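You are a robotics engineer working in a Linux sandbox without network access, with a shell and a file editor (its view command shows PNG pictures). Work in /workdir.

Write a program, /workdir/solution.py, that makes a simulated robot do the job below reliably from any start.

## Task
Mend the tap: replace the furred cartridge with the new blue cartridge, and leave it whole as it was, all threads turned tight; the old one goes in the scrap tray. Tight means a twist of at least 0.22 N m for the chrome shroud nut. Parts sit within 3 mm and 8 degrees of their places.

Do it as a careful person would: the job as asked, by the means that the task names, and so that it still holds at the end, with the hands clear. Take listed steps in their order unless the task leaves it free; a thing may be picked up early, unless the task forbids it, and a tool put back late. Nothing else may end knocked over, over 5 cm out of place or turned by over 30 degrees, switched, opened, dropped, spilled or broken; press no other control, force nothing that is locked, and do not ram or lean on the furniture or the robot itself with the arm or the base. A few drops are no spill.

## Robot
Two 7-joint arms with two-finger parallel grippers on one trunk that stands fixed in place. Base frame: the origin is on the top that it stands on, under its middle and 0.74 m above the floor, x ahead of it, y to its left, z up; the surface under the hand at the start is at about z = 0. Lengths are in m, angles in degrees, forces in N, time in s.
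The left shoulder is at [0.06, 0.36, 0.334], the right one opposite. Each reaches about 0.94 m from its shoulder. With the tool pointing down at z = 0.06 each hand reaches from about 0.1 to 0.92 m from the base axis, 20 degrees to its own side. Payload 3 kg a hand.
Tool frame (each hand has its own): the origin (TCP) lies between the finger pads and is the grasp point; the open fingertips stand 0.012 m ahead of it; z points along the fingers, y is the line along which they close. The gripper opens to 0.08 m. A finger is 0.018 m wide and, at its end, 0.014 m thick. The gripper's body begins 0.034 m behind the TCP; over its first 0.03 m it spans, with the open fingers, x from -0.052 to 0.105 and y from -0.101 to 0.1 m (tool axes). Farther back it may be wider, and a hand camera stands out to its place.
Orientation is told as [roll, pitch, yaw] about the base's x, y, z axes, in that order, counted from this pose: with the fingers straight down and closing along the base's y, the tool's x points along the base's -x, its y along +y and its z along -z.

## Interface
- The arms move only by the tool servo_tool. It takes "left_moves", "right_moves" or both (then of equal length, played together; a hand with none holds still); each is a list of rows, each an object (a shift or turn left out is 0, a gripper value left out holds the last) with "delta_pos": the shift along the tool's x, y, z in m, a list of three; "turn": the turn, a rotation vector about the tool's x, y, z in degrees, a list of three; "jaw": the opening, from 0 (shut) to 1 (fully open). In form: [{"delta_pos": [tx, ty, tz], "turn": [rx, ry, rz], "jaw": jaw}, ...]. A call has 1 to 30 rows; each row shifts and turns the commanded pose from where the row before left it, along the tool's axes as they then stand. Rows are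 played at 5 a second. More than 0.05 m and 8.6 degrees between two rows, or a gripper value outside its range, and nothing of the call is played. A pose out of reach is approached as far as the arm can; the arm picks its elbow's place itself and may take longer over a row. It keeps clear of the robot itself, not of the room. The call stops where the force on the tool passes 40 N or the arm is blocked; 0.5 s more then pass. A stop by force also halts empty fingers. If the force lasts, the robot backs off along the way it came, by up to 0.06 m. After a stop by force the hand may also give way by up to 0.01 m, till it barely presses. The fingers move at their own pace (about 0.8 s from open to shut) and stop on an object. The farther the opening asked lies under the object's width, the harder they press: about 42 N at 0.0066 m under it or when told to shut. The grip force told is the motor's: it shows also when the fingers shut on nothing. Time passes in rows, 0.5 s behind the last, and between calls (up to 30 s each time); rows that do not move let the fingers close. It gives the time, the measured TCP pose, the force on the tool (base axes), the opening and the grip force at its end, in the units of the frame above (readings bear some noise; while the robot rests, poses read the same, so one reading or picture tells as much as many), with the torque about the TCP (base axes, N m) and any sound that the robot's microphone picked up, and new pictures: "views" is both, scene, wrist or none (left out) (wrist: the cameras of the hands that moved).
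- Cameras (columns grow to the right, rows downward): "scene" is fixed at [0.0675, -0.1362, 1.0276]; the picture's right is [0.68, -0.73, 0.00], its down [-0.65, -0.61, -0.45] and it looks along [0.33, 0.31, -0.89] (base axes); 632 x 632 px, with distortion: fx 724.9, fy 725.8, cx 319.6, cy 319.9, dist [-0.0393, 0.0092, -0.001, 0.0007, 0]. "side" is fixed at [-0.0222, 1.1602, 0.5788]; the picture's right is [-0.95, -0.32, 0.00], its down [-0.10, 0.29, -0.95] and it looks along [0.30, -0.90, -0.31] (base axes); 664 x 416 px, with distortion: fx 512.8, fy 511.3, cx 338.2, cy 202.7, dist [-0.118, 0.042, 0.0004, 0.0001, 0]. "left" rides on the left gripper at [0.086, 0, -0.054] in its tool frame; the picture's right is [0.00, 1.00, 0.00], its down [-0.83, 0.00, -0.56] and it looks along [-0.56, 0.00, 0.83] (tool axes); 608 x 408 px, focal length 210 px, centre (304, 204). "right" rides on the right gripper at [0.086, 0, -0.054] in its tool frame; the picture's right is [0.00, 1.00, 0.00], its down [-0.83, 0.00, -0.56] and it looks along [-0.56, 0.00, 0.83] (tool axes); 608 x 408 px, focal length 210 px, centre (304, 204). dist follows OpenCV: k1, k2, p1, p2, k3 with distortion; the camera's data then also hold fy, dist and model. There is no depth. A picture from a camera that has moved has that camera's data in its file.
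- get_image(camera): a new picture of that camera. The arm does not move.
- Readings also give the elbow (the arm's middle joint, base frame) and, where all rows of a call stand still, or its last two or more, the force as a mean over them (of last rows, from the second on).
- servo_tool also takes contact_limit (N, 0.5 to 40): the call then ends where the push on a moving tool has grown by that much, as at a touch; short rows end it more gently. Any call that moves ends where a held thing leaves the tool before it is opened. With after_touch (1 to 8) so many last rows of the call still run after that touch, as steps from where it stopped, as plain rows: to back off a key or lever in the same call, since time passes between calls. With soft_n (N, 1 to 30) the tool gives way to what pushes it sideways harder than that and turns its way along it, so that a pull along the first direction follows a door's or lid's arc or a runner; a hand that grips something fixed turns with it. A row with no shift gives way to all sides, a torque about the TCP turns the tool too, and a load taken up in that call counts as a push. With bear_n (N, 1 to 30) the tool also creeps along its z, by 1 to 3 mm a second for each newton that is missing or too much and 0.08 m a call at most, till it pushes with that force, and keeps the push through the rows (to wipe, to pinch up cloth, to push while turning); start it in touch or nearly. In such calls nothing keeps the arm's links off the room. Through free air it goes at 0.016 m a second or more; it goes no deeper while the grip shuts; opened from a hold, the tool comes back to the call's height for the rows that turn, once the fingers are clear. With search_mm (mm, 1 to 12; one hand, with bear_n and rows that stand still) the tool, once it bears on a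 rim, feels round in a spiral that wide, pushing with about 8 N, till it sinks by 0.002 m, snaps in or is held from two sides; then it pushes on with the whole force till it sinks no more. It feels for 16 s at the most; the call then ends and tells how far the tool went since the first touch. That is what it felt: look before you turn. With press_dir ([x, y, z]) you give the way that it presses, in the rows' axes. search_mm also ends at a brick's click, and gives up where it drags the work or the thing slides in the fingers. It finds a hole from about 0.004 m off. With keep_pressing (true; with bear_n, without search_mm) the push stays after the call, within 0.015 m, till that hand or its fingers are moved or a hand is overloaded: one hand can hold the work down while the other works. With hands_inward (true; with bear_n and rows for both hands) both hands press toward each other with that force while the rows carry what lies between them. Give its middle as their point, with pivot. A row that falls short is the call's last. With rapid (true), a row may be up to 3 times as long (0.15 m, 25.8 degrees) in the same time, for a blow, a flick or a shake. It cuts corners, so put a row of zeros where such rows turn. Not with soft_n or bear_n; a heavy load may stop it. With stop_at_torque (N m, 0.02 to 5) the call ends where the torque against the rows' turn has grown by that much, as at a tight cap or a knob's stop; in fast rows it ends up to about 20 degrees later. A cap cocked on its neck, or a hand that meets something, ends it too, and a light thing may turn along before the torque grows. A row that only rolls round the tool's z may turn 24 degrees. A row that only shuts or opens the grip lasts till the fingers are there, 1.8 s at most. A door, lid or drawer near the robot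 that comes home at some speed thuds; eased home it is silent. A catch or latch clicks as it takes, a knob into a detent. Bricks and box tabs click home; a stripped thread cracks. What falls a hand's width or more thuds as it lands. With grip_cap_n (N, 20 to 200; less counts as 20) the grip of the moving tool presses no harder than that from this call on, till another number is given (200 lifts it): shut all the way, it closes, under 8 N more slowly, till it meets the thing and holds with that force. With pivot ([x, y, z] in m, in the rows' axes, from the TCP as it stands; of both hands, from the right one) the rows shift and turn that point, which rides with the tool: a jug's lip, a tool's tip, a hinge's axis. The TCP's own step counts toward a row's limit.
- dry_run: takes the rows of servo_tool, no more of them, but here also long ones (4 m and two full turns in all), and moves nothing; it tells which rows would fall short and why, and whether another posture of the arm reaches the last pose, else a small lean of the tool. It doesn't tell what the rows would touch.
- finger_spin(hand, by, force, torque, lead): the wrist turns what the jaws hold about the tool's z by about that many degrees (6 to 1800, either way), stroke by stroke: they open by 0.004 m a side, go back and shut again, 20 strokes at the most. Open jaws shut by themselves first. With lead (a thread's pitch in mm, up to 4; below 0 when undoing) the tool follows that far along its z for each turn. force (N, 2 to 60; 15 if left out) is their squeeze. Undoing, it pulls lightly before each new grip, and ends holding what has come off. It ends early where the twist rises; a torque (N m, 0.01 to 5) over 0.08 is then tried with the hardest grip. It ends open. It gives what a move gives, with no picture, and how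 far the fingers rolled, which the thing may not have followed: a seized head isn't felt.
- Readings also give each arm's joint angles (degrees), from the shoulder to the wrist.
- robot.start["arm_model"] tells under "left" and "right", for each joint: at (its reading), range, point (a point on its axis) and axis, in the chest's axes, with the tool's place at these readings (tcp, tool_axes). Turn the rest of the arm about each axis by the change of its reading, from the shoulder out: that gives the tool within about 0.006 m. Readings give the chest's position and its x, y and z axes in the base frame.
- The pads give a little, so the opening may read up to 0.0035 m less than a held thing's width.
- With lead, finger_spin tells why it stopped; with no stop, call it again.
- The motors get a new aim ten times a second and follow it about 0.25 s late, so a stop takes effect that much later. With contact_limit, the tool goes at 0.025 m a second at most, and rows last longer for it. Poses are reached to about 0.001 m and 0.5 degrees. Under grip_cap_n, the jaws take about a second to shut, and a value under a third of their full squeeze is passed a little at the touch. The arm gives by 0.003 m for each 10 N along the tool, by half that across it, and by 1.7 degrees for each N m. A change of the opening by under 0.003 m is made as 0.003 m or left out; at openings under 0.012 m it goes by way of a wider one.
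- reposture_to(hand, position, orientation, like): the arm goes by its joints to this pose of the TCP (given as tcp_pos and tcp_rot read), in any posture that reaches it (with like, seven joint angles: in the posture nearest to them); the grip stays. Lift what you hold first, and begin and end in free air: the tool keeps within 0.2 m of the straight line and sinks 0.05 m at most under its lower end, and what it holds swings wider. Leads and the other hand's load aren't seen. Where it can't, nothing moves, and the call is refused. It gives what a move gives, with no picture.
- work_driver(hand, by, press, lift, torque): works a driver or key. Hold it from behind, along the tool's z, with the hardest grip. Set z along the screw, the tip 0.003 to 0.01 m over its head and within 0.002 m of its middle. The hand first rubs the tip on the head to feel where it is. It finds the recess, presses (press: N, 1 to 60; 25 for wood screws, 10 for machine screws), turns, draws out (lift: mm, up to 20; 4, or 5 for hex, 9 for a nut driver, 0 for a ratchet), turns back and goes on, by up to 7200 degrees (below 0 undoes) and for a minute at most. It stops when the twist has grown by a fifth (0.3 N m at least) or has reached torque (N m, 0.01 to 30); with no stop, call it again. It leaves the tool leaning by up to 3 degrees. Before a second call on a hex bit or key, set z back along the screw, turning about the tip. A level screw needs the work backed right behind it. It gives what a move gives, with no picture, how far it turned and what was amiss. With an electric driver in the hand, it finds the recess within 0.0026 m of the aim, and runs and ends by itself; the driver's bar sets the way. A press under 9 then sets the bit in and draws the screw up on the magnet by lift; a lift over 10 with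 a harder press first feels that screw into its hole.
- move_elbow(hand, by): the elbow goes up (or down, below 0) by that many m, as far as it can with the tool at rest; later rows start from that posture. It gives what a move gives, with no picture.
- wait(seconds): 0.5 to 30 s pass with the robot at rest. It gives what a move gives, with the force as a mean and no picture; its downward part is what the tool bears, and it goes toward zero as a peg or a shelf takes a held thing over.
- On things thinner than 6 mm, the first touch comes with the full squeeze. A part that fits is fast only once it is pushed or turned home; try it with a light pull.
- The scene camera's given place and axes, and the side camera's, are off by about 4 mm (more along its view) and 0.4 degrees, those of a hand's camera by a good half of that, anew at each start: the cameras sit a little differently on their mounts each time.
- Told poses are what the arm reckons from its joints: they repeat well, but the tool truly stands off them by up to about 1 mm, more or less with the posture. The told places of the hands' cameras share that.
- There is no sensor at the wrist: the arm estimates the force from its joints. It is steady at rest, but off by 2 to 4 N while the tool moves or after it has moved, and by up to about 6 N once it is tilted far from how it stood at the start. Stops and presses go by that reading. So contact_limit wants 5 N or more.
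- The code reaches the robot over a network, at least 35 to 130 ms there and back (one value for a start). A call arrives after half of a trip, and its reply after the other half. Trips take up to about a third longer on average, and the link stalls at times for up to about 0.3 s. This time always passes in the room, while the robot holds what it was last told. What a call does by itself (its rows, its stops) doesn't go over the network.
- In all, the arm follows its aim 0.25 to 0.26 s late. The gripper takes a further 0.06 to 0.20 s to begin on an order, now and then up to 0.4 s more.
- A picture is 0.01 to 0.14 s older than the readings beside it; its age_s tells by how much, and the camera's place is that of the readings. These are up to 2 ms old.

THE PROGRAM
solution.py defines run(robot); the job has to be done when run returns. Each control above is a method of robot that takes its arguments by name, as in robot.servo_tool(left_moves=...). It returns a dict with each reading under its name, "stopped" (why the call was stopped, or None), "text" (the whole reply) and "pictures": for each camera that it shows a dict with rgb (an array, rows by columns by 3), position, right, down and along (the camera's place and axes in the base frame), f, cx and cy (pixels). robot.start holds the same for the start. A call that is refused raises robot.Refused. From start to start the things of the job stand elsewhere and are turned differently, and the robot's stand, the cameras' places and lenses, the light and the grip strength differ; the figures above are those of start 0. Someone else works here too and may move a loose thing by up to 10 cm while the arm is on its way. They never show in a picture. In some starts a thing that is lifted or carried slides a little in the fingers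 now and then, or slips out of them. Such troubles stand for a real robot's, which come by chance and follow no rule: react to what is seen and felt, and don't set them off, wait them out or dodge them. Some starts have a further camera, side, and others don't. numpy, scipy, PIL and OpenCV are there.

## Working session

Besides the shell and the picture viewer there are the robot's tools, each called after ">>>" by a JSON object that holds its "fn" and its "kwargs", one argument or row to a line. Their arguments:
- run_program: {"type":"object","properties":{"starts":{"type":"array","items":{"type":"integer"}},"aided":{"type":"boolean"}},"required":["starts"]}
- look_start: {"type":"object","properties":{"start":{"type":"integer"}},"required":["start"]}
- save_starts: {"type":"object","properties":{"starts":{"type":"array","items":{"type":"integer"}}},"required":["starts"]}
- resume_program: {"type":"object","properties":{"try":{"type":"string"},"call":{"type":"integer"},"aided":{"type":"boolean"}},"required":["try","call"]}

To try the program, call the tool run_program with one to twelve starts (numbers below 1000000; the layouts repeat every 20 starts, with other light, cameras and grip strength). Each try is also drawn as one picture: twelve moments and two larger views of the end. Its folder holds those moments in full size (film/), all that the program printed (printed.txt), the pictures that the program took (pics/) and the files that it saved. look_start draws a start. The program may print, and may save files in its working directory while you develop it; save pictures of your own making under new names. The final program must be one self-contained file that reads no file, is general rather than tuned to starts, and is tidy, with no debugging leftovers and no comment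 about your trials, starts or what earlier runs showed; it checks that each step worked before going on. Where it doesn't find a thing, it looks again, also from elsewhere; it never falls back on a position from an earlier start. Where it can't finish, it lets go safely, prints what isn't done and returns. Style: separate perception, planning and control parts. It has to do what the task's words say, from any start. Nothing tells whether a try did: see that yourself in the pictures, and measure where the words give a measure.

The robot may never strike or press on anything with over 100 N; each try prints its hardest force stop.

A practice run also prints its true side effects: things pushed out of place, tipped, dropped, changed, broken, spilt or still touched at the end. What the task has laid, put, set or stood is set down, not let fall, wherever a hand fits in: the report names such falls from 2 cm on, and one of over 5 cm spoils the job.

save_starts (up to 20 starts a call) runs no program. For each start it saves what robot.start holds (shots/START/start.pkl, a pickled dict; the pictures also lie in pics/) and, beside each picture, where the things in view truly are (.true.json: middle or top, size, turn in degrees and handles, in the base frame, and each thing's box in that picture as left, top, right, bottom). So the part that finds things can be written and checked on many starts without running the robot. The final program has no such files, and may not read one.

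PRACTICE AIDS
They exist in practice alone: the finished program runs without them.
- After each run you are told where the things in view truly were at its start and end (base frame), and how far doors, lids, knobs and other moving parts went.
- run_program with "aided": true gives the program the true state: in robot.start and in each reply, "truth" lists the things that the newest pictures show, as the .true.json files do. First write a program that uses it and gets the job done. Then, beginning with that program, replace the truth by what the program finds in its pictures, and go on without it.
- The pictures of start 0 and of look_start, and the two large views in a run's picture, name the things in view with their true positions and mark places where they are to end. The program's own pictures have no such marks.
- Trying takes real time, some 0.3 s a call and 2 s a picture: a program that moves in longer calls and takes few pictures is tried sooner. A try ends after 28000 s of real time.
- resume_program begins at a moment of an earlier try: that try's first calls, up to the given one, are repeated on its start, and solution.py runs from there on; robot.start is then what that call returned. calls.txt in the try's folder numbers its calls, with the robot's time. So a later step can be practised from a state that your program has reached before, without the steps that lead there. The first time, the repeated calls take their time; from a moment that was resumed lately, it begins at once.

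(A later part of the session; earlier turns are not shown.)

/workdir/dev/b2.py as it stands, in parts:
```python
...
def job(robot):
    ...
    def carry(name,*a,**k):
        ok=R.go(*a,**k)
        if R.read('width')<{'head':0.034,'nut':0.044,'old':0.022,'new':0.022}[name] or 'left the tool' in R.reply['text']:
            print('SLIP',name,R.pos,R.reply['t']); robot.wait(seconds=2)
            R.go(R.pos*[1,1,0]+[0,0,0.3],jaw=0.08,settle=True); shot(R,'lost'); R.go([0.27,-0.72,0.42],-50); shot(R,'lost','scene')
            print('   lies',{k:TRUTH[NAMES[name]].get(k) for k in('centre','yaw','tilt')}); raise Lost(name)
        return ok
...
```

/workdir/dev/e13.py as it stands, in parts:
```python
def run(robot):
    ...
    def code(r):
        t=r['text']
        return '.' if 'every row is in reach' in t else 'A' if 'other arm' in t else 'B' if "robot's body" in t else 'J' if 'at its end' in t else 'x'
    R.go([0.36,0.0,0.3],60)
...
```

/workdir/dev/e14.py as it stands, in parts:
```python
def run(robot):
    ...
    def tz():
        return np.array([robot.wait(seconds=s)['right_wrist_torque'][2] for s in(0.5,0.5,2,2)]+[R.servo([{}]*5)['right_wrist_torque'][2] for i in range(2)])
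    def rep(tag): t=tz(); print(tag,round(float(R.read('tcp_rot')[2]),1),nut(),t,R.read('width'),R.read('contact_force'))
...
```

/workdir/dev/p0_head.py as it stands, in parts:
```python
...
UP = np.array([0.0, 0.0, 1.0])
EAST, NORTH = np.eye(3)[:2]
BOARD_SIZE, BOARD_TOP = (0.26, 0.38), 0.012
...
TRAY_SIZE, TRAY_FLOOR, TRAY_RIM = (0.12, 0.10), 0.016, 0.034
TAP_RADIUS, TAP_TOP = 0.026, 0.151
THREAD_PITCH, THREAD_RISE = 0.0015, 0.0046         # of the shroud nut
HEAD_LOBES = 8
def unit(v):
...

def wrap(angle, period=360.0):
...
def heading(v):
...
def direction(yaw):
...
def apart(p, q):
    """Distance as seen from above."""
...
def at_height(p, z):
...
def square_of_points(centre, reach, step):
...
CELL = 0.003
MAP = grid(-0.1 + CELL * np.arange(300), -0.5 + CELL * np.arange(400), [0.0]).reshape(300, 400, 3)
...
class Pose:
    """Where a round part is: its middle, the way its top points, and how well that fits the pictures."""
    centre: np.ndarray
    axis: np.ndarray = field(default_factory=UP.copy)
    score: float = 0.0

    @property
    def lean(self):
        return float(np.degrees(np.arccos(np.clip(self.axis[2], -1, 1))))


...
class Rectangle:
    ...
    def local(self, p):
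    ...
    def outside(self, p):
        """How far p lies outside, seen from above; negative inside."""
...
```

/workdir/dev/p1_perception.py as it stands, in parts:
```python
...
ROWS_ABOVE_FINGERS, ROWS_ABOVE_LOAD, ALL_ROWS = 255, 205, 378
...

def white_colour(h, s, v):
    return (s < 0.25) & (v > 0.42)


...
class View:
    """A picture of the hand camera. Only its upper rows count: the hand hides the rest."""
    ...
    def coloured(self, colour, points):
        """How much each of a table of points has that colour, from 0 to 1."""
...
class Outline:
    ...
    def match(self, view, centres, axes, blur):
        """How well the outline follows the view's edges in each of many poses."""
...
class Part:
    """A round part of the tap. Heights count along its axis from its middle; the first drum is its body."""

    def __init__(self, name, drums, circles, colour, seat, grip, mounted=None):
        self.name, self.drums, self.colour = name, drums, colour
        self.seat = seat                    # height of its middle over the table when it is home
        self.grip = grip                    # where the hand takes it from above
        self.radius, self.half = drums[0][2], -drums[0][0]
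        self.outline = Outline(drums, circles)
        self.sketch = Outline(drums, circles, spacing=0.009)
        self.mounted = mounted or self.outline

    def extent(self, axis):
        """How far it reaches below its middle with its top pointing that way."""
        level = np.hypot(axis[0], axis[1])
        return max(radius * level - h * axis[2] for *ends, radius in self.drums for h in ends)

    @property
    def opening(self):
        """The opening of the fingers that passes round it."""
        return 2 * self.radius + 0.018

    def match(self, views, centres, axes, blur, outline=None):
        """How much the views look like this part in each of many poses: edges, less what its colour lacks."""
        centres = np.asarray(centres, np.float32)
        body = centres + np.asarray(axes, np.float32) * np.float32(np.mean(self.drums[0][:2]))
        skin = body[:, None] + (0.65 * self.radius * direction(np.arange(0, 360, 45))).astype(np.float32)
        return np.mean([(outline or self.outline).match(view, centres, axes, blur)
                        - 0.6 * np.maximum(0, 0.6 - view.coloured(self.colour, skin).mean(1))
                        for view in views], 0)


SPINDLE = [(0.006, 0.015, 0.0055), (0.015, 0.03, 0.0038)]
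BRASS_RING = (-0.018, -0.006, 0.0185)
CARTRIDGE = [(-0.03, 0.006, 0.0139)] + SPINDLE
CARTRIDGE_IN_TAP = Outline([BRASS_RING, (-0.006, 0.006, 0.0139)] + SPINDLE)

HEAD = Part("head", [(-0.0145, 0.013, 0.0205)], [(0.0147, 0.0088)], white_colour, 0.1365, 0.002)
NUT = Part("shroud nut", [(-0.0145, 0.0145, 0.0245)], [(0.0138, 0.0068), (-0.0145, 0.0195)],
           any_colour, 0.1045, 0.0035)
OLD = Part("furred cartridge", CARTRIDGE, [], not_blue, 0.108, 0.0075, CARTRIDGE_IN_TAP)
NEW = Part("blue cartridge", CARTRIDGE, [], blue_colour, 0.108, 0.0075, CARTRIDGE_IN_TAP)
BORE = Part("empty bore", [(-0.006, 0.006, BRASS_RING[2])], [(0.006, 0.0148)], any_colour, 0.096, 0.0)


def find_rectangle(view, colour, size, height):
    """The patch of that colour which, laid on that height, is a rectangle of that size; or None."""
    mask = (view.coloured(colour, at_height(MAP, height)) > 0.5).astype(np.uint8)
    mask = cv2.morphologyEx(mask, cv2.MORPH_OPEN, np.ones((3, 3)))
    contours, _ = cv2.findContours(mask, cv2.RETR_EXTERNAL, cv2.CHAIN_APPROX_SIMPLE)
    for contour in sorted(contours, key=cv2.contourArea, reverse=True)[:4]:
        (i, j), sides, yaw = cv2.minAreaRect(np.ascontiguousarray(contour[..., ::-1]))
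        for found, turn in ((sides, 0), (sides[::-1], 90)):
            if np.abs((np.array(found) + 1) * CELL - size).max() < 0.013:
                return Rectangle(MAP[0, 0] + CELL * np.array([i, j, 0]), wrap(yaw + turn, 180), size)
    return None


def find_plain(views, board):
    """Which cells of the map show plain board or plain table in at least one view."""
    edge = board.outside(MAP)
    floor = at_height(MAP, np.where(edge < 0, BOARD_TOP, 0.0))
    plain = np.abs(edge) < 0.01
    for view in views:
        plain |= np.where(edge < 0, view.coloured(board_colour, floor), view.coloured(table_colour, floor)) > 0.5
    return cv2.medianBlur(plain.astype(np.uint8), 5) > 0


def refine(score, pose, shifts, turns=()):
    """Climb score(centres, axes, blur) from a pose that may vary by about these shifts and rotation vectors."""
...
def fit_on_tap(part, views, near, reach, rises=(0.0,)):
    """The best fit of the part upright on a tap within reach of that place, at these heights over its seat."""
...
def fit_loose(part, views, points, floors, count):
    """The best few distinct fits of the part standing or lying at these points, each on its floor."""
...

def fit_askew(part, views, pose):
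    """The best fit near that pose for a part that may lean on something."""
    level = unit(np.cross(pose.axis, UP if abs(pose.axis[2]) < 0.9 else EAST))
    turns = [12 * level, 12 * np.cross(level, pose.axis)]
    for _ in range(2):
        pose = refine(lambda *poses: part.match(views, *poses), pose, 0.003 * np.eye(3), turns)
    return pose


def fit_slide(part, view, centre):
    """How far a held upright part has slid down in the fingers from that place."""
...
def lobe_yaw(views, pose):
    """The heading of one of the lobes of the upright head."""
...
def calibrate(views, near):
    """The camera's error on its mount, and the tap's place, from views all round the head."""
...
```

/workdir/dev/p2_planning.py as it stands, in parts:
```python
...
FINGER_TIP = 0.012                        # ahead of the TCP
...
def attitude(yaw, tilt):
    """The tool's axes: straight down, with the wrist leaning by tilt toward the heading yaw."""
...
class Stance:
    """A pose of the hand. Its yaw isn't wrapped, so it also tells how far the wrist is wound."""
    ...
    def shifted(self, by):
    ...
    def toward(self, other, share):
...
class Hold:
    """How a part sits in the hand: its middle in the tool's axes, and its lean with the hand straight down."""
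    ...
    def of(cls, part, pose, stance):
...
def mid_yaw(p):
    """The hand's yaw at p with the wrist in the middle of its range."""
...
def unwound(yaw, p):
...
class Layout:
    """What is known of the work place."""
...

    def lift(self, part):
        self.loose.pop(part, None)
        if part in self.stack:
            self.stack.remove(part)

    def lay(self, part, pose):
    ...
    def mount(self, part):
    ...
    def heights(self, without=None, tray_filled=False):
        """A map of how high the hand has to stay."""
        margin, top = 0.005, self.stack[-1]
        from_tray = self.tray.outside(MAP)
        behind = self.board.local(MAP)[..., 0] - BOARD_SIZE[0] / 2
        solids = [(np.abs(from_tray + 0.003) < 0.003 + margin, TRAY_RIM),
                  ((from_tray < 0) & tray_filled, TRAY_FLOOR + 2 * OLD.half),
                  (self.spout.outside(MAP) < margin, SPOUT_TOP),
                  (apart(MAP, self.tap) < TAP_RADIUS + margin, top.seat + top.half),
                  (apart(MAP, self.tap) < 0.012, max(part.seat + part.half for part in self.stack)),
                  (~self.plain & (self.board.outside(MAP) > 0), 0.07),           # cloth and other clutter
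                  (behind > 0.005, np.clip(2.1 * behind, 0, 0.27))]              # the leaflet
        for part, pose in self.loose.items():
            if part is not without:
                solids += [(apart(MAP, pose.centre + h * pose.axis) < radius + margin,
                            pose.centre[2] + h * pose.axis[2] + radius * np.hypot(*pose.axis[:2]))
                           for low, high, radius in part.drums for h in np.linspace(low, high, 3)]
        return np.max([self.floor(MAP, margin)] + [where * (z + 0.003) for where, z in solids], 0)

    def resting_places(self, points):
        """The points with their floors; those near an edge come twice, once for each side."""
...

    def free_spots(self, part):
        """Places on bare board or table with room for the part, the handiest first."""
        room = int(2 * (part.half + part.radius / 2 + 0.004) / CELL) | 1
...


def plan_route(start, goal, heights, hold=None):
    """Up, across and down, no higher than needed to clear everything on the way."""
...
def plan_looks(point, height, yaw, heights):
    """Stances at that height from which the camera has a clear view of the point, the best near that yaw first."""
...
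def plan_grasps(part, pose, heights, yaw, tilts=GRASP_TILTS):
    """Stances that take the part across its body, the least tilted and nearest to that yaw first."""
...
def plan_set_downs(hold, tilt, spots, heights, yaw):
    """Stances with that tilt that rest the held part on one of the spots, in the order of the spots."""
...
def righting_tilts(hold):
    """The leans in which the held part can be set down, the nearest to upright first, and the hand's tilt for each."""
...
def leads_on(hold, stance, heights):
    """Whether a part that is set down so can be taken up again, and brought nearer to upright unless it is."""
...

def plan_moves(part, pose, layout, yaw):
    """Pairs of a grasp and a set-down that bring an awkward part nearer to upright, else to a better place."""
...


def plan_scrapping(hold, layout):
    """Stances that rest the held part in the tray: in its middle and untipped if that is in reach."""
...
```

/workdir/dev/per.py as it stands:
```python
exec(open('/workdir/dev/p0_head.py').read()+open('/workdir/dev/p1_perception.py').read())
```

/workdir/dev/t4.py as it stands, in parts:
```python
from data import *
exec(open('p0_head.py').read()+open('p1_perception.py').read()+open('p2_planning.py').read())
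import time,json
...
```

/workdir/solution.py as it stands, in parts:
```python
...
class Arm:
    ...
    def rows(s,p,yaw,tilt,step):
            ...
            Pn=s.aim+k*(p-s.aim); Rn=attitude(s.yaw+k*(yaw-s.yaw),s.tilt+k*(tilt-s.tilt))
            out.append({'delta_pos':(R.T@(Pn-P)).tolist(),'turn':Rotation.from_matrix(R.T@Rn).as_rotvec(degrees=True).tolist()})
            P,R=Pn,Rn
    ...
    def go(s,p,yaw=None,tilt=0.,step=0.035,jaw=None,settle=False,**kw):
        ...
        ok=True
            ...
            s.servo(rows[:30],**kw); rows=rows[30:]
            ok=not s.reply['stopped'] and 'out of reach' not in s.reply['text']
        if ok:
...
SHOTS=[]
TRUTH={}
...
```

View /workdir/v/a.png

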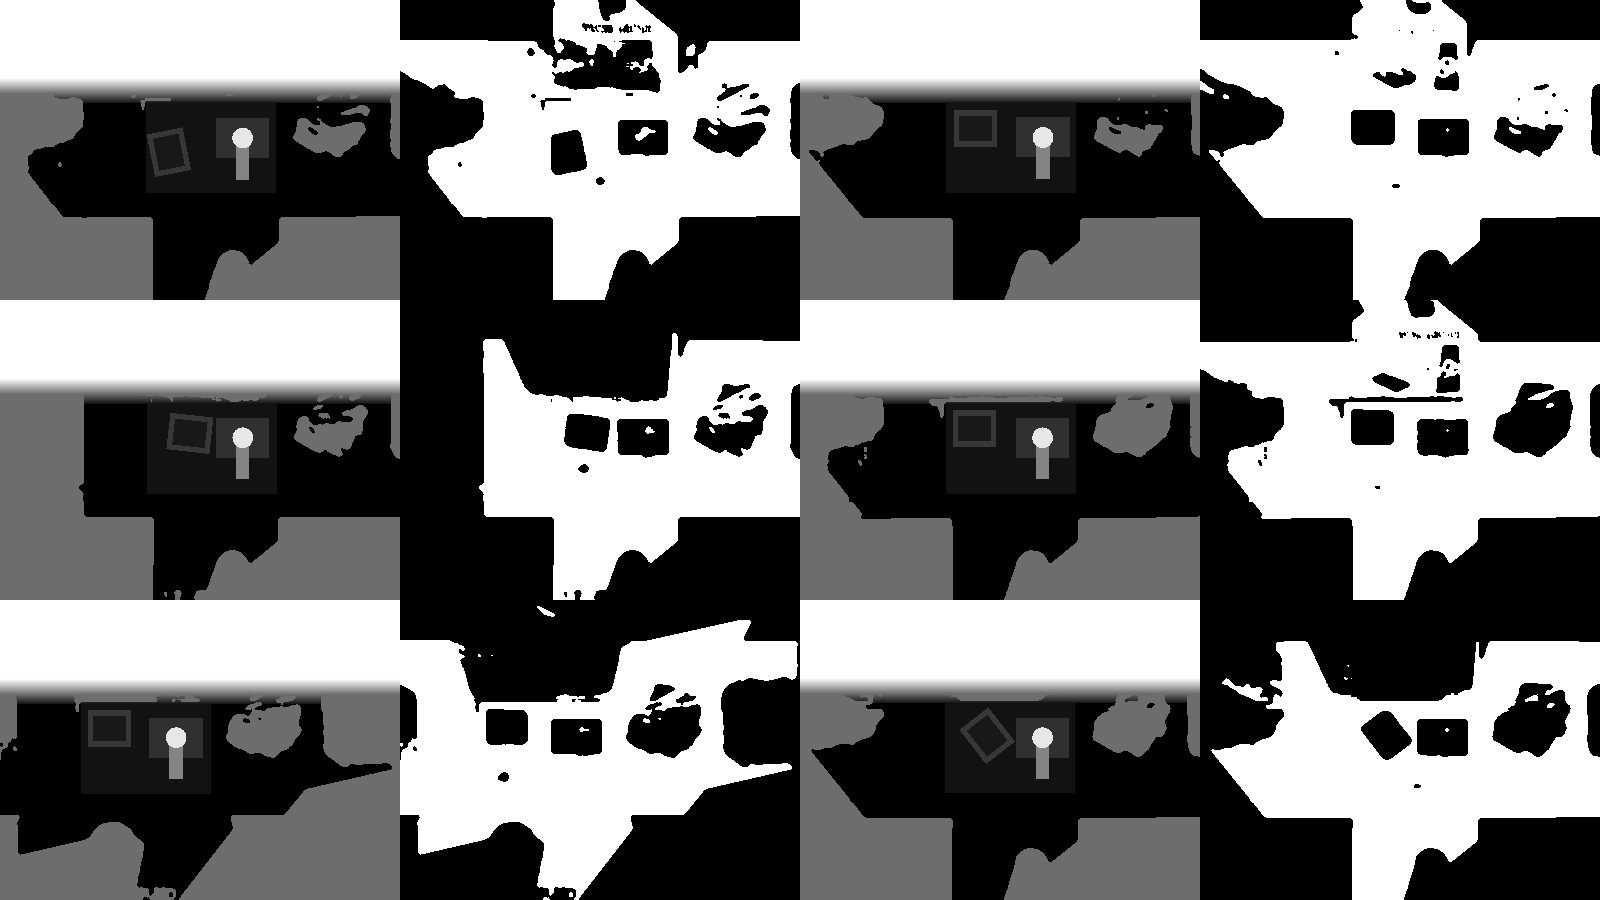

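```bash
cd /workdir/dev; python3 - <<'EOF'
s=open('p1_perception.py').read()
s=s.replace('''def white_colour(h, s, v):''','''def cap_colour(h, s, v):
    return (h > 195) & (h < 240) & (s > 0.33)


def white_colour(h, s, v):''')
s=s.replace('''    def __init__(self, name, drums, circles, colour, seat, grip, mounted=None):
        self.name, self.drums, self.colour = name, drums, colour
        self.seat = seat                    # height of its middle over the table when it is home
''','''    def __init__(self, name, drums, circles, colour, seat, grip, proud=0.0, capped=False, mounted=None):
        self.name, self.drums, self.colour, self.capped = name, drums, colour, capped
        self.seat = seat                    # height of its middle over the table when it is home
        self.proud = proud                  # how much higher it rests before it is turned or pressed home
''')
a=s.index('    def match(self, views, centres, axes, blur, outline=None):'); b=s.index('SPINDLE = [')
s=s[:a]+'''    def match(self, views, centres, axes, blur, outline=None):
        """How much the views look like this part in each of many poses."""
        centres, axes = np.asarray(centres, np.float32), np.asarray(axes, np.float32)
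        return np.mean([(outline or self.outline).match(view, centres, axes, blur)
                        - self.miscoloured(view, centres, axes) for view in views], 0)

    def miscoloured(self, view, centres, axes):
        """A penalty where the body lacks its colour, or the cap shows on the wrong end."""
        body = centres + axes * np.float32(np.mean(self.drums[0][:2]))
        skin = body[:, None] + (0.65 * self.radius * direction(np.arange(0, 360, 45))).astype(np.float32)
        penalty = 0.6 * np.maximum(0, 0.6 - view.coloured(self.colour, skin).mean(1))
        if self.capped:
            facing = (unit(view.place - centres) * axes).sum(-1, keepdims=True)
            cap = view.coloured(cap_colour, (centres + np.sign(facing) * self.half * axes)[:, None])
            penalty += 0.2 * ((np.abs(facing) > 0.3) * np.abs(cap - (facing > 0)))[:, 0]
        return penalty


'''+s[b:]
a=s.index('HEAD = Part('); b=s.index('def find_rectangle')
s=s[:a]+'''HEAD = Part("head", [(-0.0145, 0.013, 0.0205)], [(0.0147, 0.0088)], white_colour,
            seat=0.1365, grip=0.002, proud=0.001, capped=True)
NUT = Part("shroud nut", [(-0.0145, 0.0145, 0.0245)], [(0.0138, 0.0068), (-0.0145, 0.0195)], any_colour,
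           seat=0.1045, grip=0.0035, proud=0.0046)
OLD = Part("furred cartridge", CARTRIDGE, [], not_blue, seat=0.108, grip=0.0075, mounted=CARTRIDGE_IN_TAP)
NEW = Part("blue cartridge", CARTRIDGE, [], blue_colour, seat=0.108, grip=0.0075, mounted=CARTRIDGE_IN_TAP)
BORE = Part("empty bore", [(-0.006, 0.006, BRASS_RING[2])], [(0.006, 0.0148)], any_colour, seat=0.096, grip=0.0)


'''+s[b:]
s=s.replace('''    @property
    def opening(self):
        """The opening''','''    @property
    def shoulder(self):
        """The height of the top of its body when it is home."""
        return self.seat + (self.half if len(self.drums) == 1 else self.drums[0][1])

    @property
    def opening(self):
        """The opening''')
s=s.replace('''def fit_askew(''','''def fit_again(part, views, pose, reach):
    """The best fit of the part at the same height and in the same attitude, within reach of that pose."""
    def score(centres, axes, blur):
        return part.match(views, centres, axes, blur)

    points = square_of_points(pose.centre, reach, 0.0015)
    best = Pose(points[score(points, pose.axis, 1.5).argmax()], pose.axis)
    return refine(score, best, [0.001 * EAST, 0.001 * NORTH])


def fit_askew(''')
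open('p1_perception.py','w').write(s)
s=open('p0_head.py').read()
s=s.replace('THREAD_PITCH, THREAD_RISE = 0.0015, 0.0046         # of the shroud nut','THREAD_PITCH = 0.0015')
open('p0_head.py','w').write(s)

s=open('p2_planning.py').read()
a=s.index('def plan_moves('); b=s.index('def plan_scrapping')
s=s[:a]+'''def plan_parking(hold, layout, yaw, tilts=None):
    """Stances that rest the held part on a free spot from which the job can go on."""
    heights = layout.heights(without=hold.part, tray_filled=OLD in layout.stack)
    spots = layout.free_spots(hold.part)
    for tilt in tilts or [tilt for _, tilt in righting_tilts(hold)]:
        for stance in islice(plan_set_downs(hold, tilt, spots, heights, yaw), 0, 2000, 7):
            if leads_on(hold, stance, heights):
                yield stance


def plan_moves(part, pose, layout, yaw):
    """Grasps, each with its set-downs, that bring an awkward part nearer to upright, else to a better place."""
    options = [(lean, order, grasp, tilt)
               for order, grasp in enumerate(plan_grasps(part, pose, layout.heights(without=part), yaw))
               for lean, tilt in righting_tilts(Hold.of(part, pose, grasp)) if lean < pose.lean + 45]
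    for _, _, grasp, tilt in sorted(options, key=lambda option: option[:2]):
        yield grasp, plan_parking(Hold.of(part, pose, grasp), layout, grasp.yaw, [tilt])


'''+s[b:]
s=s.replace('''    def lift(self, part):
''','''    @property
    def top(self):
        """How high the tap stands as it now is."""
        return max(part.seat + part.half for part in self.stack)

    def lift(self, part):
''')
s=s.replace("(apart(MAP, self.tap) < 0.012, max(part.seat + part.half for part in self.stack)),","(apart(MAP, self.tap) < 0.012, self.top),")
s=s.replace('''    def free_spots(self, part):''','''    def surroundings(self):
        """Points all over the board and the table round it."""
        points = MAP[::2, ::2].reshape(-1, 3)
        return points[(self.board.outside(points) < 0.25) & (self.board.local(points)[:, 0] < BOARD_SIZE[0] / 2 + 0.03)]

    def free_spots(self, part):''')
open('p2_planning.py','w').write(s)
EOF
cat > p3_control.py <<'EOF'
# ======================================================================
# Control
# ======================================================================

FULL_OPENING = 0.08
HOVER = 0.06                              # over a grasp, where the hand takes a last look
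SURVEY_HEIGHT, SAFE_HEIGHT = 0.38, 0.2
LEFT_REST = Stance(np.array([0.27, 0.72, 0.42]), 50.0)
LIKENESS = 0.3                            # the least score at which a part counts as seen
TIGHT = 0.65                              # N m as the arm reads it, which covers that reading's error
ATTEMPTS = 6


class Mishap(Exception):
    """A step went wrong; another attempt may do better."""


class Arm:
    """Moves one hand, and notices when it loses what it holds."""

    def __init__(self, robot, side):
        self.robot, self.side, self.reply = robot, side, robot.start
        self.opening = FULL_OPENING
        self.hold = None
        self.resync()

    def read(self, name):
        return np.array(self.reply[f"{self.side}_{name}"])

    @property
    def axes(self):
        return Rotation.from_euler("xyz", self.read("tcp_rot"), degrees=True).as_matrix() @ attitude(0, 0)

    @property
    def stance(self):
        at, (x, y, z) = self.read("tcp_pos"), self.axes.T
        return Stance(at, unwound(heading(y) - 90, at), np.degrees(np.arctan2(x[2], -z[2])))

    @property
    def height(self):
        return float(self.read("tcp_pos")[2])

    def resync(self):
        """Rows count from the pose last commanded; after a stop that is the measured one."""
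        self.aim, self.aim_axes = self.stance, self.axes

    def servo(self, rows, **options):
        """Play the rows; tells whether they ran to their end."""
        for first in range(0, len(rows), 30):
            self.reply = self.robot.servo_tool(**{f"{self.side}_moves": rows[first:first + 30]}, **options)
            if self.hold and (self.read("width") < 0.004 or "left the tool" in self.reply["text"]):
                part, self.hold = self.hold.part, None
                self.resync()
                raise Mishap(f"the {part.name} slipped out of the fingers")
            if self.reply["stopped"] or "out of reach" in self.reply["text"]:
                self.resync()
                return False
        return True

    def rows(self, route, step, turn):
        """Rows from the commanded pose along the route, with a still one at each corner."""
        rows, start, at, axes = [], self.aim, self.aim.at, self.aim_axes
        for goal in route:
            count = int(max(np.linalg.norm(goal.at - start.at) / step,
                            np.hypot(goal.yaw - start.yaw, goal.tilt - start.tilt) / turn)) + 1
            for stance in (start.toward(goal, (i + 1) / count) for i in range(count)):
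                rows.append({"delta_pos": ((stance.at - at) @ axes).tolist(),
                             "turn": Rotation.from_matrix(axes.T @ stance.axes).as_rotvec(degrees=True).tolist()})
                at, axes = stance.at, stance.axes
            rows.append({})
            start = goal
        return rows

    def go(self, *route, step=0.03, **options):
        """Move in straight lines through these stances; tells whether the hand got there."""
        if not self.servo(self.rows(route, step, 7.5), **options):
            return False
        self.aim = route[-1].toward(self.stance, 0.3)
        self.aim_axes = self.aim.axes @ Rotation.from_rotvec(
            0.3 * Rotation.from_matrix(self.aim.axes.T @ self.axes).as_rotvec()).as_matrix()
        return True

    def rise(self, z, step=0.02):
        if self.aim.at[2] < z and not self.go(self.aim.at_height(z), step=step):
            raise Mishap("the hand can't rise")

    def roll(self, by, rise=0.0, step=20.0, **options):
        """Turn the upright hand about its own axis; tells whether it turned all the way."""
        count = int(np.ceil(abs(by) / step))
        if not self.servo([{"turn": [0, 0, -by / count], "delta_pos": [0, 0, -rise / count]}] * count, **options):
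            return False
        self.aim = Stance(self.aim.at + rise * UP, self.aim.yaw + by, self.aim.tilt)
        self.aim_axes = self.aim_axes @ Rotation.from_euler("z", -by, degrees=True).as_matrix()
        return True

    def open(self, opening=None):
        """Let go: open the fingers that far, or as far as they were before they shut."""
        self.hold, self.opening = None, opening or self.opening
        if abs(self.read("width") - self.opening) > 0.003:
            self.servo([{"jaw": self.opening / FULL_OPENING}])

    def shut_on(self, part):
        self.servo([{"jaw": 0.0}])
        if abs(self.read("width") + 0.001 - 2 * part.radius) > 0.004:
            raise Mishap(f"the fingers didn't get the {part.name}")

    def route(self, goals, heights):
        route = [self.aim]
        for goal in goals:
            route += plan_route(route[-1], goal, heights, self.hold)
        return route[1:]

    def reaches(self, goals, heights):
        """Whether the arm can go to these stances, one after the other."""
        rows = [row for row in self.rows(self.route(goals, heights), 0.4, 60.0) if row]
        try:
            return "every row is in reach" in self.robot.dry_run(**{f"{self.side}_moves": rows})["text"]
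        except self.robot.Refused:
            return False

    def first_in_reach(self, goals, heights):
        return next((goal for goal in islice(goals, 30) if self.reaches([goal], heights)), None)

    def travel(self, goal, heights):
        """Go to the stance over everything in the way, and settle there."""
        route = self.route([goal], heights)
        for _ in range(2):
            if not self.go(*route):
                raise Mishap("the hand was stopped on its way")
            twist = Rotation.from_matrix(goal.axes.T @ self.axes).magnitude()
            if np.linalg.norm(self.stance.at - goal.at) < 0.0015 and twist < np.radians(1.0):
                return
            self.resync()
            route = [goal]

    def feel_down(self, z, beyond):
        """Sink until a touch that is expected at height z; tells whether there was one."""
        goal, last = self.aim.at_height(z - beyond), np.inf
        while not self.go(goal, step=0.0025, contact_limit=6):
            if not self.reply["stopped"]:
                raise Mishap("the hand can't reach down")
            if self.height < z + 0.002 or last - self.height < 0.001:
                return True
            last = self.height
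        return False


class Lookout:
    """Takes the hand's camera to where it is needed, and keeps the layout up to date."""

    def __init__(self, arm):
        self.arm, self.mount, self.layout = arm, np.zeros(6), None
        self.swing = 0.0            # added to all viewing directions, to look from elsewhere

    def view(self, rows=ROWS_ABOVE_FINGERS):
        side = self.arm.side
        return View(self.arm.robot.get_image(camera=side)["pictures"][side], self.mount, rows)

    def look_at(self, point, height, turns):
        """Views of the point, with the hand at that height and turned that far from the middle of its range."""
        heights = self.layout.heights() if self.layout else np.zeros(MAP.shape[:2])
        yaws = sorted(unwound(mid_yaw(point) + self.swing + np.array(turns, float), point))
        views = []
        for yaw in yaws if self.arm.aim.yaw < np.mean(yaws) else yaws[::-1]:
            stance = self.arm.first_in_reach(plan_looks(point, height, yaw, heights), heights)
            if stance:
                self.arm.travel(stance, heights)
                views.append(self.view())
        if not views:
            raise Mishap("there is no place to look from")
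        return views

    def survey(self):
        """Look over the whole work place for the board, the tray and free room."""
        old = self.layout
        centre = old.board.centre if old else np.array([0.34, 0.1, 0.0])
        views = self.look_at(at_height(centre, BOARD_TOP), SURVEY_HEIGHT, (-105, -15, 75))
        board = find_rectangle(views, board_colour, BOARD_SIZE, BOARD_TOP)
        tray = find_rectangle(views, tray_colour, TRAY_SIZE, TRAY_RIM - 0.004)
        if board is None or tray is None:
            raise Mishap("the board and the tray aren't both to be seen")
        if old:
            self.layout = replace(old, board=board, tray=tray, plain=find_plain(views, board))
            for part, pose in list(old.loose.items()):
                if fit_again(part, views, pose, 0.006).score < LIKENESS / 2:
                    self.layout.lift(part)
                else:
                    self.layout.lay(part, pose)
        else:
            head = fit_on_tap(HEAD, views, board.centre, 0.2)
            if head.score < LIKENESS:
                raise Mishap("the tap isn't to be seen")
            self.layout = Layout(board, tray, at_height(head.centre, 0.0), find_plain(views, board),
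                                 [BORE, OLD, NUT, HEAD])
        return views

    def get_bearings(self):
        """Find the tap and calibrate the camera on it; gives the heading of a lobe of its head."""
        views = self.survey()
        close = self.look_at(at_height(self.layout.tap, TAP_TOP), SAFE_HEIGHT, (-135, -45, 45, 135))
        self.mount, self.layout.tap = calibrate(views + close, self.layout.tap)
        return lobe_yaw(close, Pose(at_height(self.layout.tap, HEAD.seat)))

    def tap_views(self, height=SAFE_HEIGHT):
        return self.look_at(at_height(self.layout.tap, self.layout.stack[-1].shoulder), height, (-90, 90))

    def sight_tap(self):
        """Check that the tap shows the part it should, and take its exact place anew."""
        layout = self.layout
        for height, reach in ((SAFE_HEIGHT, 0.01), (0.3, 0.11), (SAFE_HEIGHT, 0.01)):
            pose = fit_on_tap(layout.stack[-1], self.tap_views(height), layout.tap, reach)
            if pose.score > 0.8 * LIKENESS:
                layout.tap = at_height(pose.centre, 0.0)
                if height == SAFE_HEIGHT:
                    return pose
        raise Mishap(f"the {layout.stack[-1].name} isn't to be seen on the tap")

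    def sight_tray(self):
        views = self.look_at(at_height(self.layout.tray.centre, TRAY_RIM), SAFE_HEIGHT, (-45,))
        tray = find_rectangle(views, tray_colour, TRAY_SIZE, TRAY_RIM - 0.002)
        if tray is None:
            raise Mishap("the tray isn't where it was")
        self.layout.tray = tray

    def examine(self, part, near):
        """Look closely for the loose part near that place; gives its pose and the views, or None."""
        views = self.look_at(near, near[2] + 0.1, (-60, 60))
        places = self.layout.resting_places(square_of_points(near, 0.03, 0.003))
        fits = {kind: fit_loose(kind, views, *places, 3)[0] for kind in (HEAD, NUT, OLD, NEW)}
        pose, askew = fits[part], fit_askew(part, views, fits[part])
        if askew.score > pose.score + 0.08:
            pose = askew
        rivals = [fit.score for fit in fits.values() if apart(fit.centre, pose.centre) < 0.015]
        if pose.score < max([LIKENESS] + rivals):
            return None
        self.layout.lay(part, pose)
        return pose, views

    def fell_on_tap(self, part):
        """The pose of a lost part if it sits on the tap, with the views; else None."""
        layout = self.layout
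        if abs(part.seat - NEXT_SEAT[layout.stack[-1]]) > 0.001:
            return None
        views = self.tap_views()
        pose = fit_on_tap(part, views, layout.tap, 0.008, np.arange(0, 0.028, 0.002))
        if pose.score < LIKENESS:
            return None
        layout.mount(part)
        return pose, views

    def locate(self, part):
        """Find the part wherever it now is; gives its pose and the close views of it."""
        if part in self.layout.stack:
            return self.sight_tap(), []
        known = self.layout.loose.get(part)
        found = self.examine(part, known.centre) if known else self.fell_on_tap(part)
        if found:
            return found
        self.layout.lift(part)
        views = self.survey()
        for guess in fit_loose(part, views, *self.layout.resting_places(self.layout.surroundings()), 4):
            found = self.examine(part, guess.centre)
            if found:
                return found
        raise Mishap(f"the {part.name} isn't to be found")

    def confirm(self, part, pose, views):
        """From just over the part, check that it is still there; gives its pose from all the views."""
        view = self.view(ALL_ROWS)
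        now = fit_again(part, [view], pose, 0.015)
        if now.score < 0.6 * LIKENESS or apart(now.centre, pose.centre) > 0.005:
            raise Mishap(f"the {part.name} isn't where it should be")
        return fit_again(part, views + [view], pose, 0.003)


NEXT_SEAT = {BORE: NEW.seat, OLD: NUT.seat, NEW: NUT.seat, NUT: HEAD.seat, HEAD: np.inf}


class Fitter:
    """The job, step by step. Each step starts from what it finds, so it can be tried again."""

    def __init__(self, robot):
        self.left, self.arm = Arm(robot, "left"), Arm(robot, "right")
        self.lookout = Lookout(self.arm)
        self.first_lobe = None      # heading of a lobe of the head as it was found
        self.head_turn = 0.0        # how far the head has been turned since

    @property
    def layout(self):
        return self.lookout.layout

    # ---- taking and setting down

    def close_in(self, part, grasp):
        if not self.arm.go(grasp, step=0.005, contact_limit=10):
            raise Mishap(f"the fingers met something on their way to the {part.name}")
        self.arm.shut_on(part)

    def take_loose(self, part, pose, views, grasp):
        arm = self.arm
        arm.open(part.opening)
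        arm.travel(grasp.shifted(HOVER * UP), self.layout.heights())
        seen = self.lookout.confirm(part, pose, views)
        self.close_in(part, grasp.shifted(seen.centre - pose.centre))
        self.layout.lift(part)
        arm.hold = Hold.of(part, seen, arm.stance)
        arm.rise(arm.height + 0.02, step=0.005)

    def take_from_tap(self, part, pose):
        arm, layout = self.arm, self.layout
        grasp = Stance(pose.centre + part.grip * UP, mid_yaw(pose.centre) - 90 * (part is NUT))
        arm.open(part.opening)
        arm.travel(grasp.shifted(HOVER * UP), layout.heights())
        self.close_in(part, grasp)
        if part is NUT:
            self.unscrew()
        layout.lift(part)
        arm.hold = Hold(part, part.grip * UP, 0.0)
        if not arm.go(arm.aim.at_height(self.over_tap(part)), step=0.003):
            arm.open()
            raise Mishap(f"the {part.name} doesn't come off")

    def over_tap(self, part):
        """The height of the hand at which the held part is well clear of the tap."""
        return self.layout.top + part.half + part.grip + 0.02

    def set_down(self, stance):
        """Lower the held part until it touches, let go, and see that it stayed."""
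        arm, hold = self.arm, self.arm.hold
        arm.travel(stance.shifted(0.025 * UP), self.layout.heights())
        if not arm.feel_down(stance.at[2], 0.014) or arm.height > stance.at[2] + 0.018:
            raise Mishap(f"the {hold.part.name} doesn't come to rest there")
        arm.open()
        self.layout.lay(hold.part, hold.pose(stance))
        arm.rise(stance.at[2] + HOVER)
        self.lookout.confirm(hold.part, hold.pose(stance), [])

    def park(self):
        arm = self.arm
        stance = arm.first_in_reach(plan_parking(arm.hold, self.layout, arm.aim.yaw), self.layout.heights())
        if stance is None:
            raise Mishap(f"there is no room for the {arm.hold.part.name}")
        self.set_down(stance)

    def rearrange(self, part, pose, views):
        """Move a part that lies on its side or stands out of easy reach."""
        heights = self.layout.heights()
        for grasp, set_downs in islice(plan_moves(part, pose, self.layout, mid_yaw(pose.centre)), 40):
            if self.arm.reaches([grasp], heights):
                for stance in islice(set_downs, 8):
                    if self.arm.reaches([grasp, stance], heights):
                        self.take_loose(part, pose, views, grasp)
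                        return self.set_down(stance)
        raise Mishap(f"the {part.name} can't be taken where it is")

    def make_ready(self, part):
        """Get the part upright where the hand can take it from above; gives its pose, views and that grasp."""
        for _ in range(5):
            pose, views = self.lookout.locate(part)
            if part in self.layout.stack:
                return pose, views, None
            if pose.lean < 10:
                heights = self.layout.heights(without=part)
                grasps = plan_grasps(part, pose, heights, mid_yaw(pose.centre), tilts=[0])
                grasp = self.arm.first_in_reach(grasps, heights)
                if grasp:
                    return pose, views, grasp
            self.rearrange(part, pose, views)
        raise Mishap(f"the {part.name} doesn't get upright")

    # ---- work on the tap

    def unscrew(self):
        """Turn the gripped nut back, half a turn a stroke, until it follows a light pull."""
        arm = self.arm
        start = arm.aim
        for _ in range(12):
            if not arm.roll(180, THREAD_PITCH / 2):
                raise Mishap("the shroud nut doesn't turn")
            before = arm.height
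            if arm.go(arm.aim.shifted(0.003 * UP)) and arm.height > before + 0.002:
                return
            arm.go(start.at_height(before).toward(arm.aim.at_height(before), 1.0))
            arm.open()
            arm.roll(-180)
            start = start.shifted(THREAD_PITCH / 2 * UP)
            arm.go(start)
            arm.shut_on(NUT)
        raise Mishap("the shroud nut doesn't come free")

    def seat(self, yaw):
        """Lower the held part onto the tap, feeling for its place if it lands on a rim."""
        arm, layout, hold, part = self.arm, self.layout, self.arm.hold, self.arm.hold.part
        goal = Stance(at_height(layout.tap, part.seat + part.proud) - attitude(yaw, 0) @ hold.offset, yaw)
        arm.travel(goal.at_height(self.over_tap(part)), layout.heights())
        if not arm.feel_down(goal.at[2], 0.004):
            raise Mishap(f"the {part.name} finds nothing to rest on")
        if arm.height > goal.at[2] + 0.0025:
            arm.servo([{}] * 10, bear_n=9, search_mm=4)
            arm.resync()
        excess = arm.height - goal.at[2]
        if excess > 0.0025 and excess > 0.003 + fit_slide(part, self.lookout.view(ALL_ROWS), hold.pose(arm.stance).centre):
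            raise Mishap(f"the {part.name} doesn't go onto the tap")
        arm.open()
        layout.mount(part)
        arm.rise(SAFE_HEIGHT)

    def touch_top(self):
        """Rest the fingertips on the tap's top part, astride the spindle; gives how far it stands proud."""
        arm, layout = self.arm, self.layout
        goal = Stance(at_height(layout.tap, layout.stack[-1].shoulder + FINGER_TIP), mid_yaw(layout.tap))
        arm.open(0.02)
        arm.travel(goal.shifted(0.03 * UP), layout.heights())
        if not arm.feel_down(goal.at[2], 0.005):
            part = layout.stack.pop()
            raise Mishap(f"the {part.name} isn't on the tap")
        return arm.height - goal.at[2]

    def wring(self, idle):
        """Turn on in small steps; tells whether the twist got to TIGHT and stayed there."""
        arm, firm = self.arm, 0
        while firm < 2 and arm.aim.yaw > mid_yaw(arm.aim.at) - 145 and arm.roll(-3):
            firm = firm + 1 if arm.read("wrist_torque")[2] - idle > TIGHT else 0
        return firm == 2

    # ---- the steps

    def get_ready(self):
        self.left.rise(LEFT_REST.at[2])
        self.arm.rise(SURVEY_HEIGHT)
        if not self.left.go(LEFT_REST):
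            raise Mishap("the left hand doesn't get out of the way")
        self.first_lobe = self.lookout.get_bearings()

    def take_off(self, part):
        self.lookout.survey()
        pose, _ = self.lookout.locate(part)
        if part in self.layout.stack:
            self.take_from_tap(part, pose)
            yaw = self.arm.aim.yaw
            self.park()
            if part is HEAD:
                self.head_turn += self.arm.aim.yaw - yaw

    def scrap(self):
        arm = self.arm
        self.lookout.survey()
        pose, views = self.lookout.locate(OLD)
        if OLD in self.layout.stack:
            self.take_from_tap(OLD, pose)
        else:
            heights = self.layout.heights(without=OLD)
            grasp = arm.first_in_reach(plan_grasps(OLD, pose, heights, mid_yaw(pose.centre)), heights)
            if grasp is None and self.layout.tray.outside(pose.centre) < -0.01:
                return
            if grasp is None:
                raise Mishap("the furred cartridge can't be taken where it is")
            self.take_loose(OLD, pose, views, grasp)
        self.lookout.sight_tray()
        stance = arm.first_in_reach(plan_scrapping(arm.hold, self.layout), self.layout.heights())
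        if stance is None:
            raise Mishap("the tray is out of reach")
        self.set_down(stance)

    def put_on(self, part):
        arm, yaw = self.arm, mid_yaw(self.layout.tap)
        if part not in self.layout.stack:
            self.lookout.sight_tap()
        pose, views, grasp = self.make_ready(part)
        if grasp is None:
            self.take_from_tap(part, pose)
        else:
            self.take_loose(part, pose, views, grasp)
        if part is HEAD:
            if views:
                self.head_turn += wrap(lobe_yaw(views, pose) - self.first_lobe - self.head_turn, 360 / HEAD_LOBES)
            yaw = unwound(arm.aim.yaw - self.head_turn, self.layout.tap)
            yaw -= 360 / HEAD_LOBES * np.trunc((yaw - mid_yaw(self.layout.tap)) / 150)
        self.seat(yaw)
        if part is HEAD:
            self.head_turn = 0.0
        if self.touch_top() > part.proud + 0.0025:
            raise Mishap(f"the {part.name} stands proud")

    def tighten(self):
        arm = self.arm
        self.lookout.sight_tap()
        start = Stance(at_height(self.layout.tap, NUT.seat + NUT.proud + 0.001), mid_yaw(self.layout.tap) + 90)
        arm.open(NUT.opening)
        arm.travel(start.shifted(HOVER * UP), self.layout.heights())
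        for _ in range(12):
            arm.go(start, step=0.005, contact_limit=10)
            idle = arm.read("wrist_torque")[2]
            arm.shut_on(NUT)
            tight = not arm.roll(-180, -THREAD_PITCH, 6.0, stop_at_torque=0.35) and self.wring(idle)
            arm.open()
            if tight:
                break
            arm.roll(start.yaw - arm.aim.yaw)
        else:
            raise Mishap("the shroud nut doesn't get tight")
        arm.rise(SAFE_HEIGHT)
        if self.touch_top() > 0.0025:
            raise Mishap("the shroud nut is tight before it is home")

    def press_head(self):
        arm = self.arm
        self.touch_top()
        for _ in range(12):
            if not arm.servo([{"delta_pos": [0, 0, 0.0015]}, {}]) or "snap" in arm.reply["text"]:
                break
        snapped = "snap" in arm.reply["text"]
        arm.resync()
        arm.rise(SAFE_HEIGHT)
        if not snapped and self.touch_top() > 0.0008:
            raise Mishap("the head doesn't snap home")

    def look_over(self):
        self.lookout.sight_tap()
        self.lookout.survey()
        pose, _ = self.lookout.locate(OLD)
        if self.layout.tray.outside(pose.centre) > -0.01:
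            self.scrap()

    def recover(self):
        """Let go of what is fast, set down what is loose, and get clear."""
        self.lookout.swing = wrap(self.lookout.swing + 25, 80)
        try:
            if self.arm.hold is None:
                self.arm.open()
            self.arm.rise(SAFE_HEIGHT, step=0.01)
            if self.arm.hold:
                self.park()
        except Mishap as mishap:
            print(f"While getting clear: {mishap}.")
            if self.arm.hold:
                self.arm.feel_down(0.0, 0.0)
                self.arm.open()
                self.arm.rise(SAFE_HEIGHT)

    def attempt(self, step):
        for _ in range(ATTEMPTS):
            try:
                step()
                return True
            except Mishap as mishap:
                print(f"Trying again: {mishap}.")
                self.recover()
        return False

    def mend(self):
        steps = [("find the tap", self.get_ready),
                 ("stand the blue cartridge ready", lambda: self.make_ready(NEW)),
                 ("take the head off", lambda: self.take_off(HEAD)),
                 ("take the shroud nut off", lambda: self.take_off(NUT)),
                 ("put the furred cartridge in the tray", self.scrap),
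                 ("put the blue cartridge in", lambda: self.put_on(NEW)),
                 ("put the shroud nut on", lambda: self.put_on(NUT)),
                 ("tighten the shroud nut", self.tighten),
                 ("put the head on", lambda: self.put_on(HEAD)),
                 ("press the head home", self.press_head),
                 ("look the work over", self.look_over)]
        for done, (_, step) in enumerate(steps):
            if not self.attempt(step):
                print("Not done: " + "; ".join(name for name, _ in steps[done:]) + ".")
                return
        self.arm.rise(0.3)
        print("The tap is mended.")


def run(robot):
    Fitter(robot).mend()
EOF
python3 - <<'EOF'
s=open('/workdir/dev/p1_perception.py').read()
a=s.index('def find_rectangle'); b=s.index('def find_plain')
s=s[:a]+'''def find_rectangle(views, colour, size, height):
    """The patch of that colour which, laid on that height, is most like a rectangle of that size; or None."""
    best, least = None, 0.013
    for view in views:
        mask = (view.coloured(colour, at_height(MAP, height)) > 0.5).astype(np.uint8)
        mask = cv2.morphologyEx(mask, cv2.MORPH_OPEN, np.ones((3, 3)))
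        contours, _ = cv2.findContours(mask, cv2.RETR_EXTERNAL, cv2.CHAIN_APPROX_SIMPLE)
        for contour in sorted(contours, key=cv2.contourArea, reverse=True)[:4]:
            (i, j), sides, yaw = cv2.minAreaRect(np.ascontiguousarray(contour[..., ::-1]))
            for found, turn in ((sides, 0), (sides[::-1], 90)):
                misfit = np.abs((np.array(found) + 1) * CELL - size).max()
                if misfit < least:
                    best, least = Rectangle(MAP[0, 0] + CELL * np.array([i, j, 0]), wrap(yaw + turn, 180), size), misfit
    return best


'''+s[b:]
open('/workdir/dev/p1_perception.py','w').write(s)
EOF
cat > wrap.py <<'EOF'


# ---------------- dev wrapper ----------------
import pickle, builtins, traceback, time, functools
np.set_printoptions(precision=1, suppress=True, linewidth=200)
LOG = open('log.txt', 'w'); SHOTS = []; TRUTH = {}; CTX = []; F = [None]
NAMES = {HEAD: 'white tap head', NUT: 'chrome shroud nut', OLD: 'furred cartridge', NEW: 'blue cartridge'}
def now(): return F[0].arm.reply['t'] if F[0] else 0
def log(*a): LOG.write(f"{now():6.1f} " + ' ' * len(CTX) + ' '.join(str(x) for x in a) + '\n'); LOG.flush()
def print(*a): log('>>', *a); builtins.print(f'{now():.0f}', *a)
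def err(part, pose):
    x = TRUTH.get(NAMES.get(part))
    s = f"{part.name} at {pose.centre*1000} lean {pose.lean:.0f} score {pose.score:.2f}"
    return s + (f" err {(pose.centre - x['centre'])*1000} tilt {x['tilt']}" if x else '')
def show(x):
    if isinstance(x, Part): return x.name
    if isinstance(x, Stance): return f"<{x.at*1000} y{x.yaw:.0f} t{x.tilt:.0f}>"
    if isinstance(x, (float, np.floating)): return f'{x:.4f}'
    if isinstance(x, (bool, np.bool_, int)): return str(x)
    return '.'
def trace(cls, name, pre=False, post=True):
    f = getattr(cls, name)
    def g(self, *a, **k):
        head = name + '(' + ','.join(show(x) for x in a) + ')'
        if pre: log(head)
        CTX.append(head)
        try: r = f(self, *a, **k)
        finally: CTX.pop()
        if post:
            A = F[0].arm
            log(head, '->', show(r), show(A.stance), 'w', round(float(A.read('width')) * 1000, 1), 'F', A.read('contact_force'), 'Tz', A.read('wrist_torque')[2])
        return r
    setattr(cls, name, g)
for n in 'take_off scrap put_on tighten press_head look_over rearrange recover set_down seat unscrew take_loose take_from_tap'.split(): trace(Fitter, n, True, False)
for n in 'survey sight_tap sight_tray examine fell_on_tap confirm get_bearings'.split(): trace(Lookout, n, False, False)
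for n in 'touch_top wring'.split(): trace(Fitter, n)
for n in 'feel_down shut_on roll'.split(): trace(Arm, n)
def spy(name, fmt):
    f = globals()[name]
    def g(*a, **k):
        t = time.process_time(); r = f(*a, **k); s = fmt(r, *a)
        if s: log(name, CTX[-1].split('(')[0] if CTX else '', s, f'[{time.process_time()-t:.1f}s]' * (time.process_time() - t > 1))
        return r
    globals()[name] = g
def tap_err(p):
    x = TRUTH.get('pillar tap body')
    return (p - np.array(x['centre']) - 0.0275 * direction(x['yaw'] + 90.))[:2] * 1000 if x else ''
spy('fit_on_tap', lambda r, part, views, *a: len(views) > 1 and (err(part, r) if part is not BORE else f'bore {r.score:.2f} err {tap_err(r.centre)}'))
spy('fit_loose', lambda r, part, *a: ('examine' not in CTX[-1] or part.name in CTX[-1] or r[0].score > 0.25) and err(part, r[0]) + ' next ' + str([(round(x.lean), round(x.score, 2)) for x in r[1:]]))
spy('fit_again', lambda r, part, *a: err(part, r))
spy('fit_askew', lambda r, part, v, p: r.score > p.score + 0.05 and err(part, r))
spy('fit_slide', lambda r, part, v, c: f"{r:.4f} true {c[2] - TRUTH[NAMES[part]]['centre'][2] if NAMES[part] in TRUTH else ''}")
spy('lobe_yaw', lambda r, *a: f"{r} true {TRUTH.get(NAMES[HEAD], {}).get('yaw')}")
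spy('calibrate', lambda r, *a: f"{r[0]*1000} err {tap_err(r[1])}")
spy('find_rectangle', lambda r, v, c, size, h: 'None' if r is None else size == TRAY_SIZE and 'scrap tray' in TRUTH and f"tray err {(r.centre - TRUTH['scrap tray']['centre'])[:2]*1000} {wrap(r.yaw - TRUTH['scrap tray']['yaw'], 180):.0f}")
class Proxy:
    def __init__(s, robot): s.r = robot; s.start = robot.start; s.Refused = robot.Refused; s.no = 0
    def __getattr__(s, k): return getattr(s.r, k)
    def get_image(s, camera):
        r = s.r.get_image(camera=camera); p = r['pictures'][camera]; A = F[0].arm
        T = {x['name']: x for x in r.get('truth') or []}; TRUTH.update(T)
        d = {k: v for k, v in p.items() if k != 'rgb'}
        d.update(png=cv2.imencode('.png', p['rgb'][:, :, ::-1])[1], tag='/'.join(CTX), tcp=A.stance.at, rot=A.axes, truth=T, t=now(), mount=F[0].lookout.mount)
        SHOTS.append(d); return r
    def dry_run(s, **k):
        r = s.r.dry_run(**k)
        if 'every row is in reach' not in r['text']: log('dry', r['text'][:110].replace('\n', ' '))
        return r
    def servo_tool(s, **k):
        r = s.r.servo_tool(**k)
        n = [x[:130] for x in r['text'].split('\n') if not x.startswith(('left_', 'right_', 'chest', 't:', 'stops so')) and 'joints allow' not in x and 'as much as was asked' not in x]
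        if n and not (k.get('contact_limit') == 6 and len(n) == 1 and r['stopped'] and 'left the' not in r['text']): log('note', np.array(r['right_tcp_pos']) * 1000, n)
        return r
FAULTS = {}
def run(robot):
    try:
        F[0] = Fitter(Proxy(robot))
        if 'inject' in globals(): inject(F[0])
        F[0].mend()
    except Exception: builtins.print(traceback.format_exc()[-900:]); log(traceback.format_exc())
    finally:
        pickle.dump(SHOTS, open('shots.pkl', 'wb')); log('pictures', len(SHOTS), 'cpu', round(time.process_time()))
EOF
cat > mk.sh <<'EOF'
#!/bin/bash
# mk.sh [extra files]: builds ../solution.py
cd /workdir/dev
{ cat p0_head.py; echo; cat p1_perception.py; echo; cat p2_planning.py; echo; cat p3_control.py; for f in "$@"; do cat $f; done; } > ../solution.py
python3 -c "import ast;ast.parse(open('/workdir/solution.py').read())" && wc -l ../solution.py
EOF
chmod +x mk.sh; ./mk.sh wrap.py
```

```text
1373 ../solution.py
```

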